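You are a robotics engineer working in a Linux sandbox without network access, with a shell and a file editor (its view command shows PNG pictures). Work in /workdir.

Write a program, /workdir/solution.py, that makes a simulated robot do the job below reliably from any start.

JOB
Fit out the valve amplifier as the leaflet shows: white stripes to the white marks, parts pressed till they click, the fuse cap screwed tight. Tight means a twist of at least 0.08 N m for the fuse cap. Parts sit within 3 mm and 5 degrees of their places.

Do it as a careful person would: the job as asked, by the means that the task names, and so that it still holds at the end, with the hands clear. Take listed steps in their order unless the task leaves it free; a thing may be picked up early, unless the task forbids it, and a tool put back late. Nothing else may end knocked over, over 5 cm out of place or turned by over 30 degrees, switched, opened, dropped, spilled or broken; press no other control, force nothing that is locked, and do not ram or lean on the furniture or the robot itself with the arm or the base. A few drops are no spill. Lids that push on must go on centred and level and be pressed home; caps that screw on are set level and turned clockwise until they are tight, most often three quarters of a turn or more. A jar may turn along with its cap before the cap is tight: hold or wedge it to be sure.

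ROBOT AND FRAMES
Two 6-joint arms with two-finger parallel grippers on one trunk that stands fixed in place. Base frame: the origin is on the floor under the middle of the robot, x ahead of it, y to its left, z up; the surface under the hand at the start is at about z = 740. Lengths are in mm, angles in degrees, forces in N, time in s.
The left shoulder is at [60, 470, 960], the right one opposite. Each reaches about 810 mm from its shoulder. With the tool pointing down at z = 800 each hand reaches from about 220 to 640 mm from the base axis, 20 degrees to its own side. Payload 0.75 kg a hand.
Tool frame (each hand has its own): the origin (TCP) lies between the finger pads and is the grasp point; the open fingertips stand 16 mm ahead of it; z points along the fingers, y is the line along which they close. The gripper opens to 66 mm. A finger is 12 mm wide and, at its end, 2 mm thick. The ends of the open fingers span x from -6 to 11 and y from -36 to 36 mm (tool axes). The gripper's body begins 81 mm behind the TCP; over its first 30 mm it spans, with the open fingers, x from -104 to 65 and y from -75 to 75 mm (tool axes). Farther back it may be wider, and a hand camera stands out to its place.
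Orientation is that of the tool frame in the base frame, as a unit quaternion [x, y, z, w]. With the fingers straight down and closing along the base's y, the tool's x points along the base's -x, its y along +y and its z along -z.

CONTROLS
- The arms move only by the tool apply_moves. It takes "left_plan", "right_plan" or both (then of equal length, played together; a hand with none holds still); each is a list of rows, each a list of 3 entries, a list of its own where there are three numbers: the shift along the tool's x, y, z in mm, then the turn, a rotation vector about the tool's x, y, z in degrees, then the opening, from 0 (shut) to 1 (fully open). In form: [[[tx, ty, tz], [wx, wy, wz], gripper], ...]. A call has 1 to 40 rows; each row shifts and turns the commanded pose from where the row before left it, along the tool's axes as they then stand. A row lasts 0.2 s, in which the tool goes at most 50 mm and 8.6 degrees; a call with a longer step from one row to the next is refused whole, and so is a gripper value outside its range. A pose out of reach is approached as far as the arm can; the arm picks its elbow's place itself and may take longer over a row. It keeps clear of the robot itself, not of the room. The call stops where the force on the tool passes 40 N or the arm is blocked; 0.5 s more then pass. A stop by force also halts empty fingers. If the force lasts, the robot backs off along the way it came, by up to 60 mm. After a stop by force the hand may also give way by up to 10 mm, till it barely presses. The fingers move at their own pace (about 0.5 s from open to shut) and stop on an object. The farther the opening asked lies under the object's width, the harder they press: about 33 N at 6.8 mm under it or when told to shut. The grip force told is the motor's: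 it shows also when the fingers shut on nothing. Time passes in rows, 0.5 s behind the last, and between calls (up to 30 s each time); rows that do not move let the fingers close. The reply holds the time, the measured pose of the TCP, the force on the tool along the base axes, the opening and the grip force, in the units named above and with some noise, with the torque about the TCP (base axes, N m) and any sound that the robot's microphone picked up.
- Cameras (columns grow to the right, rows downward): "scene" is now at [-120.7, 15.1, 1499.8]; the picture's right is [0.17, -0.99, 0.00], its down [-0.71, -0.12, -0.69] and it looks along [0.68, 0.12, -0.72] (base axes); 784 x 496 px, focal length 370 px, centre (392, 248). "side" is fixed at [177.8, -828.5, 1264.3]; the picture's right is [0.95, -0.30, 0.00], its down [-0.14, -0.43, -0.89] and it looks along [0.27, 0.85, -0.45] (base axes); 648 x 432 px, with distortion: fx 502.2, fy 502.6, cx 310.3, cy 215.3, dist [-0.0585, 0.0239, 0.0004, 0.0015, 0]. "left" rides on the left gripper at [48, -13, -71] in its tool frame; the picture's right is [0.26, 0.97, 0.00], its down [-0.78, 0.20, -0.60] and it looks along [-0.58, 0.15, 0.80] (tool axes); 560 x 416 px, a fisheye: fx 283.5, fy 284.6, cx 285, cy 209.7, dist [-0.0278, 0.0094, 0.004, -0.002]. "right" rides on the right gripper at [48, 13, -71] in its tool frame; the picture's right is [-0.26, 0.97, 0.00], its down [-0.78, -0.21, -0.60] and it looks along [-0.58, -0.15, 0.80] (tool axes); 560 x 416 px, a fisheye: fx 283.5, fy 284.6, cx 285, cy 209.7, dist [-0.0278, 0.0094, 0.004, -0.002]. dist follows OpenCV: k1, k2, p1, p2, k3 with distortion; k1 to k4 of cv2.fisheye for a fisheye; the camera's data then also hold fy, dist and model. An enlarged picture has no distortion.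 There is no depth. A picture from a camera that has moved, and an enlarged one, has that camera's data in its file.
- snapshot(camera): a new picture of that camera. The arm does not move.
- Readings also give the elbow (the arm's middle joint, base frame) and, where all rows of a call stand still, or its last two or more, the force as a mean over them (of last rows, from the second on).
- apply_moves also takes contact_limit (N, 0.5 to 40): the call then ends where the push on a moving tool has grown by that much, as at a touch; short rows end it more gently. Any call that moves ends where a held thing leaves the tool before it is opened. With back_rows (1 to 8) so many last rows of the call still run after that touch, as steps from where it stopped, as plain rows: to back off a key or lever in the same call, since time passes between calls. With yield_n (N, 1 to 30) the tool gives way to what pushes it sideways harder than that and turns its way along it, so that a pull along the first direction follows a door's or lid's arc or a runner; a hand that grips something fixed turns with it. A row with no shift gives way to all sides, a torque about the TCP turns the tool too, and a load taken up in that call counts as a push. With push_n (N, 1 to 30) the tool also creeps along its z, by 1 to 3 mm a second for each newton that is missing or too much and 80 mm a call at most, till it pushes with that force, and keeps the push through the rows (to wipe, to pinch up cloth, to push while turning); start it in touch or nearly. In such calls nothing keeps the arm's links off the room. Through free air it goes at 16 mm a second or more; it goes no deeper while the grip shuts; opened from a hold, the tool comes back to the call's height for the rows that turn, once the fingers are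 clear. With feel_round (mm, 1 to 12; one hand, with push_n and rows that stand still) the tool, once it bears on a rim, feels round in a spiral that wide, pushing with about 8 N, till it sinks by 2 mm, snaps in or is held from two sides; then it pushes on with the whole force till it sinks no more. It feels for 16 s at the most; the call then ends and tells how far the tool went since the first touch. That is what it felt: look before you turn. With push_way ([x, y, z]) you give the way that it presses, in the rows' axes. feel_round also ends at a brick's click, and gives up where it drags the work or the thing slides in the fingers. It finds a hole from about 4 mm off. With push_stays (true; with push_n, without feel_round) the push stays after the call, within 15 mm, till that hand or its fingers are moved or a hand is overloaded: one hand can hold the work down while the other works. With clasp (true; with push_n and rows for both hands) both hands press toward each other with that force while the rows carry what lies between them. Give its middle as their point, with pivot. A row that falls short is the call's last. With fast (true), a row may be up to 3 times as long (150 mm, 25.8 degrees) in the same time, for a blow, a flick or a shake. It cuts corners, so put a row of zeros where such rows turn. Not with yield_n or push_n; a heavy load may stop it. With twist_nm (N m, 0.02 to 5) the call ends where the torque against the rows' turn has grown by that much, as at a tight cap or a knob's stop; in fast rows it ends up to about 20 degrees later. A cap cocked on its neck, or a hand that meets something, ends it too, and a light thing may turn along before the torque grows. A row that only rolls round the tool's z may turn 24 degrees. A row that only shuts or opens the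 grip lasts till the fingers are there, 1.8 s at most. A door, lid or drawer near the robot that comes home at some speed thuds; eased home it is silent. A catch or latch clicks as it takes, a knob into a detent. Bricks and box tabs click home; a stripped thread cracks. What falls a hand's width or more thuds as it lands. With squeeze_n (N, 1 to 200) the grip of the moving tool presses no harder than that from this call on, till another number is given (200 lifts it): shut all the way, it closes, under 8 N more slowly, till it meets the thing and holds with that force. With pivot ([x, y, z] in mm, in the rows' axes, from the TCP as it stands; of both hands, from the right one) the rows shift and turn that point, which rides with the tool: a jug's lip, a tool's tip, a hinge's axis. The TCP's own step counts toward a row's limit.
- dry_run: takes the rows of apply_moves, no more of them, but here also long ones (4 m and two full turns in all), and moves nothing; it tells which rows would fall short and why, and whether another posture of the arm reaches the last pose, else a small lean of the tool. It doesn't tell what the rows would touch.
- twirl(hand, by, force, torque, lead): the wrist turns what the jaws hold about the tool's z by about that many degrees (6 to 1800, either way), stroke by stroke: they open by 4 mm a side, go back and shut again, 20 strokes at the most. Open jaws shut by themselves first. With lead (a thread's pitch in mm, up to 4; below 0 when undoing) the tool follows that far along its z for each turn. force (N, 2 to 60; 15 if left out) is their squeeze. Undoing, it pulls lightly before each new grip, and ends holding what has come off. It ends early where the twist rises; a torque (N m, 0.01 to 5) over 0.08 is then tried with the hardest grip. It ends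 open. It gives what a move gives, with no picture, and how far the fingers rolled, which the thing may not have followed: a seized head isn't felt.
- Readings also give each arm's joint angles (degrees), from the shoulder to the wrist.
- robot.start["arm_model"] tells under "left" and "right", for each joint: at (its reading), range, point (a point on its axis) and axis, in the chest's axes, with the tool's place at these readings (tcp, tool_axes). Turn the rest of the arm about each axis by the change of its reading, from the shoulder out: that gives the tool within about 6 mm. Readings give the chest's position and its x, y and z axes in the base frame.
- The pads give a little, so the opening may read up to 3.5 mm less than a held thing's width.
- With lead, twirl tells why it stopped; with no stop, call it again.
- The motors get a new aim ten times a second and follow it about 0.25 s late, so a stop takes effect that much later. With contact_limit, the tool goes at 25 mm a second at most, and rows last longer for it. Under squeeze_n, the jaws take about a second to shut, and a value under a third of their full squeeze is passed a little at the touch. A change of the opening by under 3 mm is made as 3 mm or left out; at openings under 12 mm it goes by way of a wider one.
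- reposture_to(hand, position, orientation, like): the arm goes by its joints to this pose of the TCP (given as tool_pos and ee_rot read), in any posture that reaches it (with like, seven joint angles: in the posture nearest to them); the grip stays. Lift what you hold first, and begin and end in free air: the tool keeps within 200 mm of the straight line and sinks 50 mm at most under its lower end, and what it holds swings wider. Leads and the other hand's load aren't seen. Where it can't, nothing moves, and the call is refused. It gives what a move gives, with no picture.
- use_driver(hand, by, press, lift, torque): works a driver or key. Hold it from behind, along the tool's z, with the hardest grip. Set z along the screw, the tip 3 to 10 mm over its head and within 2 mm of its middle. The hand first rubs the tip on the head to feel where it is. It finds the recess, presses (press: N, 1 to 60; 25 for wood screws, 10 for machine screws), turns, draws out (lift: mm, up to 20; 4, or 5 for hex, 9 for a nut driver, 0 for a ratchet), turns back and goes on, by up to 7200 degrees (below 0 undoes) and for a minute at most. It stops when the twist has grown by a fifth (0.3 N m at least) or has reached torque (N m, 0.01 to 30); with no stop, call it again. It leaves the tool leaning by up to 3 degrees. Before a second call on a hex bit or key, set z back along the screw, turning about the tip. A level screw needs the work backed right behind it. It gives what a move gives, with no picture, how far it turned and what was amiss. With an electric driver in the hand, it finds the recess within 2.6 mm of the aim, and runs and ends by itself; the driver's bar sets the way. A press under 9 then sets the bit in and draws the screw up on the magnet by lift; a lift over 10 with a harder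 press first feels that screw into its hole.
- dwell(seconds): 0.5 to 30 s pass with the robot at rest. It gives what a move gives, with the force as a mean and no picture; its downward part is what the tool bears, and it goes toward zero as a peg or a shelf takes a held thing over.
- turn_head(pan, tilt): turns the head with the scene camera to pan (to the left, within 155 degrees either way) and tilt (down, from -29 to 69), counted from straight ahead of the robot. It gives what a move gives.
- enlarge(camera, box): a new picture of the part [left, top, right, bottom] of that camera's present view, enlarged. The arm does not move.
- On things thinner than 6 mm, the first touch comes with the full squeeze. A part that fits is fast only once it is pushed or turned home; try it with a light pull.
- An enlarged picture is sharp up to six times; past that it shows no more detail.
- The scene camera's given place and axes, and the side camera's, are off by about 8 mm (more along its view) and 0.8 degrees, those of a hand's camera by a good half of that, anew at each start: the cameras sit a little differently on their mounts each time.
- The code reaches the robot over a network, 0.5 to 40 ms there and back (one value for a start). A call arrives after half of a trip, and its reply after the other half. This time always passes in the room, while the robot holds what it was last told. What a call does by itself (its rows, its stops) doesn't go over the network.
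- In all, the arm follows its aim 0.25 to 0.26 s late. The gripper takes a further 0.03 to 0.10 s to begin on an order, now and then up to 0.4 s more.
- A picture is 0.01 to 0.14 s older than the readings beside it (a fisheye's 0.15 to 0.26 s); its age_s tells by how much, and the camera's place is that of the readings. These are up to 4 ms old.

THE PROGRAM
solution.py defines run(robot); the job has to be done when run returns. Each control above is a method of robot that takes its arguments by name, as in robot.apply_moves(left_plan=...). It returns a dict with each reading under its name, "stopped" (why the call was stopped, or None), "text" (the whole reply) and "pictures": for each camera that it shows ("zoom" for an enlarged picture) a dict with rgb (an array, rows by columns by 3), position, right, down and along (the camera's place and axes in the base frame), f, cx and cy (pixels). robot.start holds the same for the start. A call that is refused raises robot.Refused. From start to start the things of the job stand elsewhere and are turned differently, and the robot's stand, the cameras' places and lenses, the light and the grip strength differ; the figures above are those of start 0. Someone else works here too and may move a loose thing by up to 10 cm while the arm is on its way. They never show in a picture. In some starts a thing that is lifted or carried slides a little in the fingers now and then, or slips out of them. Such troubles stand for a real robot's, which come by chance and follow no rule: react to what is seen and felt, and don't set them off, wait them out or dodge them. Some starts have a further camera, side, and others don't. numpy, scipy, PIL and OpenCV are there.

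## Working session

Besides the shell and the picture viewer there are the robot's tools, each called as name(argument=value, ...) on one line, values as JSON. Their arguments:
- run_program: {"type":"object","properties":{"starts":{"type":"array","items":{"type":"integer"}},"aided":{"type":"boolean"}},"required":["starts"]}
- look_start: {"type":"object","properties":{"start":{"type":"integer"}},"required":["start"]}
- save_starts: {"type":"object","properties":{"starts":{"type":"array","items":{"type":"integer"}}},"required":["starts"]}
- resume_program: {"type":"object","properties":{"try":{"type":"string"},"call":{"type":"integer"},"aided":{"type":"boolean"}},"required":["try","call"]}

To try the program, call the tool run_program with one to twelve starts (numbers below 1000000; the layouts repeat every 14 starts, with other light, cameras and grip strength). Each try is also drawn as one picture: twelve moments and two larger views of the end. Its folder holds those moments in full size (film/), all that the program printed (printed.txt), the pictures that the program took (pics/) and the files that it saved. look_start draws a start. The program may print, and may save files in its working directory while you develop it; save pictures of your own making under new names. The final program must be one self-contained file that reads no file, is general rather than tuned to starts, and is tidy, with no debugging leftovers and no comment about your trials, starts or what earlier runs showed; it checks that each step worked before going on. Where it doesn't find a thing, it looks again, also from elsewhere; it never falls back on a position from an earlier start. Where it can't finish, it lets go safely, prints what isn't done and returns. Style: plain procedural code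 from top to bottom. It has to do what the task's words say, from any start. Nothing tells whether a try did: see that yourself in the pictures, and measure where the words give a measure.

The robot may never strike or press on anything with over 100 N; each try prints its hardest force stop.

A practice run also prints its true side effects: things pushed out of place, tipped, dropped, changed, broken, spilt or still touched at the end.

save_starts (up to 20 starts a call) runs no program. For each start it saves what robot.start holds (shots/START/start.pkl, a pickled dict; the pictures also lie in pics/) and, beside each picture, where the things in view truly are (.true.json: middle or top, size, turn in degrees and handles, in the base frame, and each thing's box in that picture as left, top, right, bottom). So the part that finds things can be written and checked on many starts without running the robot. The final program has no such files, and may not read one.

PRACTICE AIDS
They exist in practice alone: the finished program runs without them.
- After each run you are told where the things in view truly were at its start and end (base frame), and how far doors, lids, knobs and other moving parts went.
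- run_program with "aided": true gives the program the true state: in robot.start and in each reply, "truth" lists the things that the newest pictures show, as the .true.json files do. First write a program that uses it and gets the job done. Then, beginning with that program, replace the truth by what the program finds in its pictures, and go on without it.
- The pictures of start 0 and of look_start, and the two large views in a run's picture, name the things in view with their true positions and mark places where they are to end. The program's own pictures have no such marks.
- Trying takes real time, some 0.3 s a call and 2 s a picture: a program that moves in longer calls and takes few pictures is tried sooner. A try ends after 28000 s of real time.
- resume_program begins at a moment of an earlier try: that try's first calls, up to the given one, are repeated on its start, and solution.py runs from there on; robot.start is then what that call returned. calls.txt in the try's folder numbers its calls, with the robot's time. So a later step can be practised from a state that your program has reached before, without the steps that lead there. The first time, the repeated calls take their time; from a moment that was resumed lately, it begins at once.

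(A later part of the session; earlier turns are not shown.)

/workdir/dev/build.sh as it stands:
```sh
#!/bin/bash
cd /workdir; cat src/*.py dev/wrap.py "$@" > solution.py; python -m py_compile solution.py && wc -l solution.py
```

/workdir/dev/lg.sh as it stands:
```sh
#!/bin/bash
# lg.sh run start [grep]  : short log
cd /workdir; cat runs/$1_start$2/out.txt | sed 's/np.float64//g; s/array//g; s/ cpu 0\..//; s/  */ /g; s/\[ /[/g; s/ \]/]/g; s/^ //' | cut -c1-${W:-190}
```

run_program(starts=[237,265,279,293,223,251,239,257,259,228], aided=true)

```text
start 237: the program ran to its end; ended at 330 s after 185 calls; force stops 0; side effects: none; picture: runs/044_start237/film.png
truly, at the start (base frame, mm): amplifier chassis middle [541.0, 63.0, 789.0], turned 169.0 degrees; fuse middle [567.0, -198.0, 764.0], turned -92.0 degrees; transformer cover middle [559.0, -380.0, 776.0], turned -87.0 degrees; large valve middle [535.0, 383.0, 767.0], turned -5.0 degrees; large valve middle [579.0, 512.0, 768.0], turned 64.0 degrees; brown-based valve middle [588.0, 392.0, 762.0], turned -145.0 degrees; small valve middle [686.0, 171.0, 750.0], turned -89.0 degrees; small valve middle [731.0, 294.0, 750.0], turned -178.0 degrees; valve screen middle [460.0, 408.0, 766.0], turned -40.0 degrees; valve screen middle [349.0, 424.0, 758.0], turned -51.0 degrees; capacitor middle [611.0, -176.0, 763.0], turned -46.0 degrees; capacitor middle [598.0, -251.0, 763.0], turned -107.0 degrees; grey knob middle [367.0, -223.0, 749.0], turned -87.0 degrees; black knob middle [459.0, -329.0, 757.0], turned 129.0 degrees; grey knob middle [348.0, -330.0, 749.0], turned 166.0 degrees; fuse cap middle [544.0, -266.0, 760.0], turned 131.0 degrees
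truly, at the end (base frame, mm): amplifier chassis middle [400.0, 26.0, 789.0], turned 179.0 degrees; fuse middle [567.0, -198.0, 764.0], turned -92.0 degrees; transformer cover middle [504.0, -27.0, 816.0], turned -1.0 degrees; large valve middle [534.0, 383.0, 767.0], turned -4.0 degrees; large valve middle [579.0, 512.0, 768.0], turned 64.0 degrees; brown-based valve middle [588.0, 392.0, 763.0], turned -145.0 degrees; small valve middle [445.0, 308.0, 758.0], turned 175.0 degrees; small valve middle [493.0, 315.0, 758.0], turned -151.0 degrees; valve screen middle [460.0, 408.0, 766.0], turned -40.0 degrees; valve screen middle [349.0, 424.0, 758.0], turned -51.0 degrees; capacitor middle [612.0, -178.0, 763.0], turned -69.0 degrees; capacitor middle [601.0, -253.0, 763.0], turned -30.0 degrees; grey knob middle [367.0, -223.0, 749.0], turned -87.0 degrees; black knob middle [459.0, -329.0, 757.0], turned 129.0 degrees; grey knob middle [348.0, -330.0, 749.0], turned 166.0 degrees; fuse cap middle [544.0, -266.0, 760.0], turned 131.0 degrees

start 265: the program ran to its end; ended at 308 s after 172 calls; force stops 0; side effects: none; picture: runs/044_start265/film.png
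truly, at the start (base frame, mm): amplifier chassis middle [541.0, 63.0, 789.0], turned 169.0 degrees; fuse middle [567.0, -198.0, 764.0], turned -92.0 degrees; transformer cover middle [559.0, -380.0, 776.0], turned -87.0 degrees; large valve middle [535.0, 383.0, 767.0], turned -5.0 degrees; large valve middle [579.0, 512.0, 768.0], turned 64.0 degrees; brown-based valve middle [588.0, 392.0, 762.0], turned -145.0 degrees; small valve middle [686.0, 171.0, 750.0], turned -89.0 degrees; small valve middle [731.0, 294.0, 750.0], turned -178.0 degrees; valve screen middle [460.0, 408.0, 766.0], turned -40.0 degrees; valve screen middle [349.0, 424.0, 758.0], turned -51.0 degrees; capacitor middle [611.0, -176.0, 763.0], turned -46.0 degrees; capacitor middle [598.0, -251.0, 763.0], turned -107.0 degrees; grey knob middle [367.0, -223.0, 749.0], turned -87.0 degrees; black knob middle [459.0, -329.0, 757.0], turned 129.0 degrees; grey knob middle [348.0, -330.0, 749.0], turned 166.0 degrees; fuse cap middle [544.0, -266.0, 760.0], turned 131.0 degrees
truly, at the end (base frame, mm): amplifier chassis middle [392.0, 30.0, 789.0], turned -180.0 degrees; fuse middle [567.0, -198.0, 764.0], turned -92.0 degrees; transformer cover middle [497.0, -21.0, 816.0], turned 0.0 degrees; large valve middle [535.0, 383.0, 767.0], turned -5.0 degrees; large valve middle [579.0, 512.0, 768.0], turned 64.0 degrees; brown-based valve middle [588.0, 392.0, 763.0], turned -145.0 degrees; small valve middle [463.0, 190.0, 750.0], turned 119.0 degrees; small valve middle [491.0, 316.0, 758.0], turned -151.0 degrees; valve screen middle [460.0, 407.0, 766.0], turned -40.0 degrees; valve screen middle [349.0, 424.0, 758.0], turned -51.0 degrees; capacitor middle [612.0, -178.0, 763.0], turned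 -69.0 degrees; capacitor middle [596.0, -250.0, 763.0], turned 150.0 degrees; grey knob middle [367.0, -223.0, 749.0], turned -87.0 degrees; black knob middle [459.0, -329.0, 757.0], turned 129.0 degrees; grey knob middle [348.0, -330.0, 749.0], turned 166.0 degrees; fuse cap middle [544.0, -266.0, 760.0], turned 131.0 degrees

start 279: the program ran to its end; ended at 329 s after 182 calls; force stops 0; side effects: none; picture: runs/044_start279/film.png
truly, at the start (base frame, mm): amplifier chassis middle [541.0, 63.0, 789.0], turned 169.0 degrees; fuse middle [567.0, -198.0, 764.0], turned -92.0 degrees; transformer cover middle [559.0, -380.0, 776.0], turned -87.0 degrees; large valve middle [535.0, 383.0, 767.0], turned -5.0 degrees; large valve middle [579.0, 512.0, 768.0], turned 64.0 degrees; brown-based valve middle [588.0, 392.0, 762.0], turned -145.0 degrees; small valve middle [686.0, 171.0, 750.0], turned -89.0 degrees; small valve middle [731.0, 294.0, 750.0], turned -178.0 degrees; valve screen middle [460.0, 408.0, 766.0], turned -40.0 degrees; valve screen middle [349.0, 424.0, 758.0], turned -51.0 degrees; capacitor middle [611.0, -176.0, 763.0], turned -46.0 degrees; capacitor middle [598.0, -251.0, 763.0], turned -107.0 degrees; grey knob middle [367.0, -223.0, 749.0], turned -87.0 degrees; black knob middle [459.0, -329.0, 757.0], turned 129.0 degrees; grey knob middle [348.0, -330.0, 749.0], turned 166.0 degrees; fuse cap middle [544.0, -266.0, 760.0], turned 131.0 degrees
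truly, at the end (base frame, mm): amplifier chassis middle [396.0, 30.0, 789.0], turned -180.0 degrees; fuse middle [567.0, -198.0, 764.0], turned -92.0 degrees; transformer cover middle [501.0, -20.0, 816.0], turned 0.0 degrees; large valve middle [534.0, 383.0, 767.0], turned -4.0 degrees; large valve middle [578.0, 512.0, 768.0], turned 64.0 degrees; brown-based valve middle [587.0, 392.0, 763.0], turned -145.0 degrees; small valve middle [443.0, 316.0, 758.0], turned 179.0 degrees; small valve middle [491.0, 313.0, 758.0], turned -152.0 degrees; valve screen middle [460.0, 408.0, 766.0], turned -40.0 degrees; valve screen middle [349.0, 424.0, 758.0], turned -51.0 degrees; capacitor middle [611.0, -176.0, 763.0], turned -69.0 degrees; capacitor middle [598.0, -251.0, 763.0], turned -30.0 degrees; grey knob middle [367.0, -223.0, 749.0], turned -87.0 degrees; black knob middle [459.0, -329.0, 757.0], turned 129.0 degrees; grey knob middle [348.0, -330.0, 749.0], turned 166.0 degrees; fuse cap middle [544.0, -266.0, 760.0], turned 131.0 degrees

start 293: the program ran to its end; ended at 329 s after 187 calls; force stops 0; side effects: none; picture: runs/044_start293/film.png
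truly, at the start (base frame, mm): amplifier chassis middle [541.0, 63.0, 789.0], turned 169.0 degrees; fuse middle [567.0, -198.0, 764.0], turned -92.0 degrees; transformer cover middle [559.0, -380.0, 776.0], turned -87.0 degrees; large valve middle [535.0, 383.0, 767.0], turned -5.0 degrees; large valve middle [579.0, 512.0, 768.0], turned 64.0 degrees; brown-based valve middle [588.0, 392.0, 762.0], turned -145.0 degrees; small valve middle [686.0, 171.0, 750.0], turned -89.0 degrees; small valve middle [731.0, 294.0, 750.0], turned -178.0 degrees; valve screen middle [460.0, 408.0, 766.0], turned -40.0 degrees; valve screen middle [349.0, 424.0, 758.0], turned -51.0 degrees; capacitor middle [611.0, -176.0, 763.0], turned -46.0 degrees; capacitor middle [598.0, -251.0, 763.0], turned -107.0 degrees; grey knob middle [367.0, -223.0, 749.0], turned -87.0 degrees; black knob middle [459.0, -329.0, 757.0], turned 129.0 degrees; grey knob middle [348.0, -330.0, 749.0], turned 166.0 degrees; fuse cap middle [544.0, -266.0, 760.0], turned 131.0 degrees
truly, at the end (base frame, mm): amplifier chassis middle [395.0, 28.0, 789.0], turned 180.0 degrees; transformer cover middle [499.0, -24.0, 816.0], turned 0.0 degrees; large valve middle [534.0, 383.0, 767.0], turned -5.0 degrees; large valve middle [579.0, 512.0, 768.0], turned 64.0 degrees; brown-based valve middle [588.0, 392.0, 763.0], turned -145.0 degrees; small valve middle [441.0, 316.0, 758.0], turned 178.0 degrees; small valve middle [491.0, 316.0, 758.0], turned -150.0 degrees; valve screen middle [460.0, 408.0, 766.0], turned -40.0 degrees; valve screen middle [349.0, 424.0, 758.0], turned -51.0 degrees; capacitor middle [610.0, -173.0, 763.0], turned 111.0 degrees; capacitor middle [596.0, -250.0, 763.0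], turned 150.0 degrees; grey knob middle [367.0, -223.0, 749.0], turned -87.0 degrees; black knob middle [459.0, -329.0, 757.0], turned 129.0 degrees; grey knob middle [348.0, -330.0, 749.0], turned 166.0 degrees; fuse cap middle [544.0, -266.0, 760.0], turned 131.0 degrees; purple plug middle [452.0, 564.0, 747.0], turned -90.0 degrees

start 223: the program ran to its end; ended at 351 s after 205 calls; force stops 0; side effects: none; picture: runs/044_start223/film.png
truly, at the start (base frame, mm): amplifier chassis middle [541.0, 63.0, 789.0], turned 169.0 degrees; fuse middle [567.0, -198.0, 764.0], turned -92.0 degrees; transformer cover middle [559.0, -380.0, 776.0], turned -87.0 degrees; large valve middle [535.0, 383.0, 767.0], turned -5.0 degrees; large valve middle [579.0, 512.0, 768.0], turned 64.0 degrees; brown-based valve middle [588.0, 392.0, 762.0], turned -145.0 degrees; small valve middle [686.0, 171.0, 750.0], turned -89.0 degrees; small valve middle [731.0, 294.0, 750.0], turned -178.0 degrees; valve screen middle [460.0, 408.0, 766.0], turned -40.0 degrees; valve screen middle [349.0, 424.0, 758.0], turned -51.0 degrees; capacitor middle [611.0, -176.0, 763.0], turned -46.0 degrees; capacitor middle [598.0, -251.0, 763.0], turned -107.0 degrees; grey knob middle [367.0, -223.0, 749.0], turned -87.0 degrees; black knob middle [459.0, -329.0, 757.0], turned 129.0 degrees; grey knob middle [348.0, -330.0, 749.0], turned 166.0 degrees; fuse cap middle [544.0, -266.0, 760.0], turned 131.0 degrees
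truly, at the end (base frame, mm): amplifier chassis middle [395.0, 27.0, 789.0], turned -180.0 degrees; fuse middle [567.0, -198.0, 764.0], turned -92.0 degrees; transformer cover middle [499.0, -24.0, 816.0], turned 0.0 degrees; large valve middle [534.0, 383.0, 767.0], turned -4.0 degrees; large valve middle [578.0, 512.0, 768.0], turned 64.0 degrees; brown-based valve middle [587.0, 392.0, 763.0], turned -144.0 degrees; small valve middle [442.0, 315.0, 758.0], turned 179.0 degrees; small valve middle [492.0, 316.0, 758.0], turned -151.0 degrees; valve screen middle [459.0, 408.0, 766.0], turned -40.0 degrees; valve screen middle [349.0, 424.0, 758.0], turned -51.0 degrees; capacitor middle [612.0, -178.0, 763.0], turned -69.0 degrees; capacitor middle [596.0, -250.0, 763.0], turned 150.0 degrees; grey knob middle [367.0, -223.0, 749.0], turned -87.0 degrees; black knob middle [459.0, -329.0, 757.0], turned 129.0 degrees; grey knob middle [348.0, -330.0, 749.0], turned 166.0 degrees; fuse cap middle [544.0, -266.0, 760.0], turned 131.0 degrees

start 251: the program ran to its end; ended at 332 s after 185 calls; force stops 0; side effects: none; picture: runs/044_start251/film.png
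truly, at the start (base frame, mm): amplifier chassis middle [541.0, 63.0, 789.0], turned 169.0 degrees; fuse middle [567.0, -198.0, 764.0], turned -92.0 degrees; transformer cover middle [559.0, -380.0, 776.0], turned -87.0 degrees; large valve middle [535.0, 383.0, 767.0], turned -5.0 degrees; large valve middle [579.0, 512.0, 768.0], turned 64.0 degrees; brown-based valve middle [588.0, 392.0, 762.0], turned -145.0 degrees; small valve middle [686.0, 171.0, 750.0], turned -89.0 degrees; small valve middle [731.0, 294.0, 750.0], turned -178.0 degrees; valve screen middle [460.0, 408.0, 766.0], turned -40.0 degrees; valve screen middle [349.0, 424.0, 758.0], turned -51.0 degrees; capacitor middle [611.0, -176.0, 763.0], turned -46.0 degrees; capacitor middle [598.0, -251.0, 763.0], turned -107.0 degrees; grey knob middle [367.0, -223.0, 749.0], turned -87.0 degrees; black knob middle [459.0, -329.0, 757.0], turned 129.0 degrees; grey knob middle [348.0, -330.0, 749.0], turned 166.0 degrees; fuse cap middle [544.0, -266.0, 760.0], turned 131.0 degrees
truly, at the end (base frame, mm): amplifier chassis middle [395.0, 32.0, 789.0], turned -179.0 degrees; fuse middle [567.0, -198.0, 764.0], turned -92.0 degrees; transformer cover middle [501.0, -18.0, 816.0], turned 1.0 degrees; large valve middle [534.0, 384.0, 767.0], turned -5.0 degrees; large valve middle [578.0, 513.0, 768.0], turned 64.0 degrees; brown-based valve middle [587.0, 392.0, 763.0], turned -146.0 degrees; small valve middle [479.0, 202.0, 750.0], turned -61.0 degrees; small valve middle [496.0, 318.0, 758.0], turned -153.0 degrees; valve screen middle [459.0, 408.0, 766.0], turned -40.0 degrees; valve screen middle [349.0, 424.0, 758.0], turned -51.0 degrees; capacitor middle [612.0, -178.0, 763.0], turned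 -69.0 degrees; capacitor middle [596.0, -250.0, 763.0], turned 150.0 degrees; grey knob middle [367.0, -223.0, 749.0], turned -87.0 degrees; black knob middle [459.0, -329.0, 757.0], turned 129.0 degrees; grey knob middle [348.0, -330.0, 749.0], turned 166.0 degrees; fuse cap middle [544.0, -266.0, 760.0], turned 131.0 degrees

start 239: the program ran to its end; ended at 315 s after 186 calls; force stops 1, the hardest at 40 N; side effects: none; picture: runs/044_start239/film.png
truly, at the start (base frame, mm): amplifier chassis middle [602.0, 58.0, 789.0], turned -95.0 degrees; fuse middle [558.0, -207.0, 764.0], turned -91.0 degrees; transformer cover middle [554.0, -362.0, 776.0], turned -91.0 degrees; large valve middle [628.0, 436.0, 767.0], turned -137.0 degrees; large valve middle [532.0, 294.0, 767.0], turned -9.0 degrees; brown-based valve middle [787.0, 455.0, 755.0], turned 177.0 degrees; small valve middle [759.0, 403.0, 750.0], turned -116.0 degrees; small valve middle [557.0, 374.0, 758.0], turned -11.0 degrees; valve screen middle [446.0, 413.0, 766.0], turned 100.0 degrees; valve screen middle [331.0, 275.0, 758.0], turned 68.0 degrees; capacitor middle [602.0, -184.0, 763.0], turned -39.0 degrees; capacitor middle [676.0, -284.0, 763.0], turned -106.0 degrees; grey knob middle [426.0, -109.0, 749.0], turned -131.0 degrees; black knob middle [508.0, -283.0, 757.0], turned 77.0 degrees; grey knob middle [471.0, -338.0, 757.0], turned 39.0 degrees; fuse cap middle [645.0, -382.0, 760.0], turned -104.0 degrees
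truly, at the end (base frame, mm): amplifier chassis middle [346.0, 26.0, 789.0], turned -90.0 degrees; fuse middle [558.0, -207.0, 764.0], turned -91.0 degrees; transformer cover middle [397.0, 131.0, 816.0], turned 90.0 degrees; large valve middle [628.0, 436.0, 767.0], turned -137.0 degrees; large valve middle [532.0, 294.0, 767.0], turned -9.0 degrees; brown-based valve middle [448.0, 212.0, 755.0], turned 92.0 degrees; small valve middle [468.0, 333.0, 758.0], turned -180.0 degrees; small valve middle [557.0, 374.0, 758.0], turned -11.0 degrees; valve screen middle [446.0, 413.0, 766.0], turned 100.0 degrees; valve screen middle [331.0, 275.0, 758.0], turned 68.0 degrees; capacitor middle [601.0, -187.0, 763.0], turned -93.0 degrees; capacitor middle [673.0, -285.0, 763.0], turned -162.0 degrees; grey knob middle [372.0, -162.0, 749.0], turned 91.0 degrees; black knob middle [508.0, -283.0, 757.0], turned 77.0 degrees; grey knob middle [471.0, -338.0, 757.0], turned 39.0 degrees; fuse cap middle [645.0, -382.0, 760.0], turned -104.0 degrees
Trouble: a move was stopped (stopped in row 1 (left hand): the force on the tool passed its limit at 40 N (the readings are from after the stop); the commanded pose is now the measured one).

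start 257: the program ran to its end; ended at 350 s after 195 calls; force stops 0; side effects: none; picture: runs/044_start257/film.png
truly, at the start (base frame, mm): amplifier chassis middle [535.0, 50.0, 789.0], turned -153.0 degrees; fuse middle [555.0, -180.0, 764.0], turned -90.0 degrees; transformer cover middle [555.0, -335.0, 776.0], turned -90.0 degrees; large valve middle [589.0, 402.0, 767.0], turned 37.0 degrees; large valve middle [700.0, 305.0, 767.0], turned -163.0 degrees; brown-based valve middle [646.0, 433.0, 762.0], turned -98.0 degrees; small valve middle [543.0, 295.0, 758.0], turned -110.0 degrees; small valve middle [770.0, 436.0, 750.0], turned 142.0 degrees; valve screen middle [336.0, 280.0, 758.0], turned 42.0 degrees; valve screen middle [454.0, 387.0, 766.0], turned -65.0 degrees; capacitor middle [605.0, -231.0, 763.0], turned -144.0 degrees; capacitor middle [665.0, -381.0, 763.0], turned 155.0 degrees; grey knob middle [377.0, -173.0, 749.0], turned 120.0 degrees; black knob middle [480.0, -291.0, 757.0], turned -37.0 degrees; grey knob middle [483.0, -358.0, 757.0], turned -125.0 degrees; fuse cap middle [612.0, -166.0, 760.0], turned -44.0 degrees
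truly, at the end (base frame, mm): amplifier chassis middle [415.0, 24.0, 789.0], turned -169.0 degrees; fuse middle [555.0, -180.0, 764.0], turned -90.0 degrees; transformer cover middle [528.0, -6.0, 816.0], turned 11.0 degrees; large valve middle [589.0, 402.0, 767.0], turned 37.0 degrees; large valve middle [428.0, 198.0, 759.0], turned 73.0 degrees; brown-based valve middle [646.0, 433.0, 762.0], turned -98.0 degrees; small valve middle [543.0, 295.0, 758.0], turned -110.0 degrees; small valve middle [493.0, 463.0, 758.0], turned 28.0 degrees; valve screen middle [336.0, 280.0, 758.0], turned 42.0 degrees; valve screen middle [454.0, 387.0, 766.0], turned -65.0 degrees; capacitor middle [602.0, -231.0, 763.0], turned 170.0 degrees; capacitor middle [665.0, -378.0, 763.0], turned 94.0 degrees; grey knob middle [377.0, -173.0, 749.0], turned 120.0 degrees; black knob middle [480.0, -291.0, 757.0], turned -37.0 degrees; grey knob middle [483.0, -358.0, 757.0], turned -125.0 degrees; fuse cap middle [612.0, -166.0, 760.0], turned -44.0 degrees

start 259: the program ran to its end; ended at 301 s after 192 calls; force stops 0; side effects: none; picture: runs/044_start259/film.png
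truly, at the start (base frame, mm): amplifier chassis middle [547.0, 84.0, 789.0], turned 178.0 degrees; fuse middle [531.0, -199.0, 764.0], turned -81.0 degrees; transformer cover middle [641.0, -214.0, 776.0], turned -150.0 degrees; large valve middle [520.0, 263.0, 771.0], turned 140.0 degrees; large valve middle [613.0, 469.0, 767.0], turned 141.0 degrees; brown-based valve middle [713.0, 437.0, 766.0], turned -84.0 degrees; small valve middle [669.0, 331.0, 758.0], turned -144.0 degrees; small valve middle [568.0, 340.0, 758.0], turned 83.0 degrees; valve screen middle [485.0, 374.0, 766.0], turned -17.0 degrees; valve screen middle [319.0, 233.0, 758.0], turned -95.0 degrees; capacitor middle [687.0, -307.0, 763.0], turned 123.0 degrees; capacitor middle [642.0, -367.0, 763.0], turned 98.0 degrees; grey knob middle [392.0, -83.0, 749.0], turned 66.0 degrees; black knob middle [469.0, -307.0, 757.0], turned 124.0 degrees; grey knob middle [462.0, -411.0, 757.0], turned -35.0 degrees; fuse cap middle [549.0, -356.0, 760.0], turned -154.0 degrees
truly, at the end (base frame, mm): amplifier chassis middle [398.0, 32.0, 789.0], turned -178.0 degrees; fuse middle [531.0, -199.0, 764.0], turned -81.0 degrees; transformer cover middle [504.0, -18.0, 816.0], turned 1.0 degrees; large valve middle [520.0, 263.0, 771.0], turned 140.0 degrees; large valve middle [613.0, 469.0, 767.0], turned 141.0 degrees; brown-based valve middle [469.0, 461.0, 763.0], turned -65.0 degrees; small valve middle [669.0, 331.0, 758.0], turned -144.0 degrees; small valve middle [568.0, 340.0, 758.0], turned 83.0 degrees; valve screen middle [485.0, 374.0, 766.0], turned -17.0 degrees; valve screen middle [319.0, 233.0, 758.0], turned -95.0 degrees; capacitor middle [684.0, -307.0, 763.0], turned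 179.0 degrees; capacitor middle [639.0, -366.0, 763.0], turned 158.0 degrees; grey knob middle [397.0, -120.0, 749.0], turned -59.0 degrees; black knob middle [469.0, -307.0, 757.0], turned 124.0 degrees; grey knob middle [462.0, -411.0, 757.0], turned -35.0 degrees; fuse cap middle [549.0, -356.0, 760.0], turned -154.0 degrees

start 228: the program ran to its end; ended at 330 s after 209 calls; force stops 0; side effects: none; picture: runs/044_start228/film.png
truly, at the start (base frame, mm): amplifier chassis middle [576.0, 23.0, 789.0], turned 175.0 degrees; fuse middle [555.0, -180.0, 764.0], turned -90.0 degrees; transformer cover middle [553.0, -358.0, 776.0], turned -111.0 degrees; large valve middle [528.0, 251.0, 768.0], turned -61.0 degrees; large valve middle [709.0, 436.0, 767.0], turned -4.0 degrees; brown-based valve middle [579.0, 148.0, 755.0], turned -113.0 degrees; small valve middle [602.0, 383.0, 758.0], turned 31.0 degrees; small valve middle [584.0, 459.0, 758.0], turned 29.0 degrees; valve screen middle [453.0, 452.0, 766.0], turned 2.0 degrees; valve screen middle [467.0, 320.0, 786.0], turned -89.0 degrees; capacitor middle [656.0, -195.0, 763.0], turned -131.0 degrees; capacitor middle [700.0, -320.0, 763.0], turned -179.0 degrees; grey knob middle [428.0, -182.0, 757.0], turned 54.0 degrees; black knob middle [469.0, -292.0, 757.0], turned 149.0 degrees; grey knob middle [314.0, -237.0, 749.0], turned 107.0 degrees; fuse cap middle [627.0, -335.0, 760.0], turned 68.0 degrees
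truly, at the end (base frame, mm): amplifier chassis middle [414.0, 22.0, 789.0], turned 177.0 degrees; fuse middle [555.0, -180.0, 764.0], turned -90.0 degrees; transformer cover middle [516.0, -35.0, 816.0], turned -3.0 degrees; large valve middle [528.0, 251.0, 768.0], turned -61.0 degrees; large valve middle [407.0, 194.0, 759.0], turned 83.0 degrees; brown-based valve middle [579.0, 148.0, 755.0], turned -113.0 degrees; small valve middle [602.0, 383.0, 758.0], turned 31.0 degrees; small valve middle [584.0, 459.0, 758.0], turned 29.0 degrees; valve screen middle [453.0, 452.0, 766.0], turned 2.0 degrees; valve screen middle [467.0, 320.0, 786.0], turned -89.0 degrees; capacitor middle [654.0, -197.0, 763.0], turned -132.0 degrees; capacitor middle [697.0, -320.0, 763.0], turned 179.0 degrees; grey knob middle [428.0, -182.0, 757.0], turned 54.0 degrees; black knob middle [469.0, -292.0, 757.0], turned 149.0 degrees; grey knob middle [314.0, -237.0, 749.0], turned 107.0 degrees; fuse cap middle [627.0, -335.0, 760.0], turned 68.0 degrees
```

```bash
cd /workdir; W=200 sh dev/lg.sh 044 239 | grep -a -n -i -B12 -A8 "trouble" | cut -c1-220 | head -50; sh dev/build.sh dev/tr.py
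```

```text
48-141.4 #73 drag pulls [-5. -0.4] [-0.3 -0.2] F [17.6 -3.4 -1.2] [18.9 7.6 -0.2] [27.9, 28.8] [505.6 43.5 -93.8]
49-142.5 #74 drag pulls [-5.1 -0.4] [-0.3 -0.2] F [20.6 -4.9 -6.] [17. 5.2 0.] [27.9, 28.8] [486.6 40.9 -93.3]
50-143.6 #75 drag pulls [-5.4 -0.4] [-0.2 -0.2] F [18.3 -3.9 -3.] [18.4 8.2 -0.2] [27.9, 28.8] [468.6 38.6 -92.8]
51-144.8 #76 drag pulls [-5.7 -0.3] [-0.2 -0.2] F [18.1 -1.7 -3.] [16.8 5. -0.5] [27.9, 28.8] [450.8 36.2 -92.3]
52-145.9 #77 drag pulls [-6. -0.4] [-0.2 -0.3] F [19.8 -4.4 0.5] [16.8 5.2 0.3] [27.9, 28.8] [433. 34.3 -91.9]
53-147.0 #78 drag pulls [-6.2 -0.4] [-0.2 -0.3] F [18. -4.9 0.3] [16.2 3.5 -0.3] [27.9, 28.8] [414. 32.4 -91.4]
54-148.1 #79 drag pulls [-6.4 -0.3] [-0.4 -0.3] F [18.6 -4.4 -0.3] [16.4 5.2 0.4] [28.2, 28.8] [394.7 29.7 -91.4]
55-149.4 #80 drag pulls [-6.3 -0.3] [-0.5 -0.3] F [16. -2.2 -3.3] [14. 2.3 0.6] [28.2, 28.8] [375.7 27.7 -91.1]
56-150.5 #81 drag pulls [-6.2 -0.2] [-0.7 -0.3] F [20. -0.9 -0.3] [16.1 1.6 0.6] [28.2, 28.8] [358. 25.9 -90.7]
57-151.6 #82 drag pulls [-6. -0.1] [-0.9 -0.3] F [17. -0.2 2.5] [14. 1.4 0.6] [27.9, 28.8] [344.8 24.5 -90.4]
58-152.6 #83 drag [] (([344.8, 24.5, 788. , -0. , -0. , -90.4]), [27.9, 28.8])
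59-152.6 #84 TEXT apply_moves stopped in row 1 (left hand): the force on the tool passed its limit at 40 N (the readings are from after the stop); the commanded pose is now the measured one stopped in ro
60:154.0 #85 TROUBLE a move was stopped (stopped in row 1 (left hand): the force on the tool passed its limit at 40 N (the readings are from after the stop); the commanded pose is now the measured one) i
61:154.0 #85 PRINT Trouble: a move was stopped (stopped in row 1 (left hand): the force on the tool passed its limit at 40 N (the readings are from after the stop); the commanded pose is now the measured
62-164.2 #90 fit v25 scene check_chassis score 0.90 sup 606 moved [-1.3 -0.9 -0. -0. -0. 0.2]
63-164.2 #90 check_chassis [] ((2.2), ([343.9, 25.8, 788. , -0. , -0. , -90.2]))
64-164.2 #96 survey 16s 15 of 15 transfo/s83(550,-364) capacit/l87(569,-184) capacit/l69(663,-258) fuse ca/s92(639,-384) black k/s84(503,-283) brown-b/l52(791,485) large v/l52(591,456) large v/l42(547,25
65-164.2 #96 ======== JOB 0 transformer cover
66-164.2 #96 CHECKPOINT job 0
67-164.2 #96 make_room [] 
68-187.4 #98 look_closely v32 transformer cover standing 97/97s moved [-2. 1. 1.] 0
69-197.2 #105 close_on ['right', (58.0), 0] (True, 57.3)
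2878 solution.py
```

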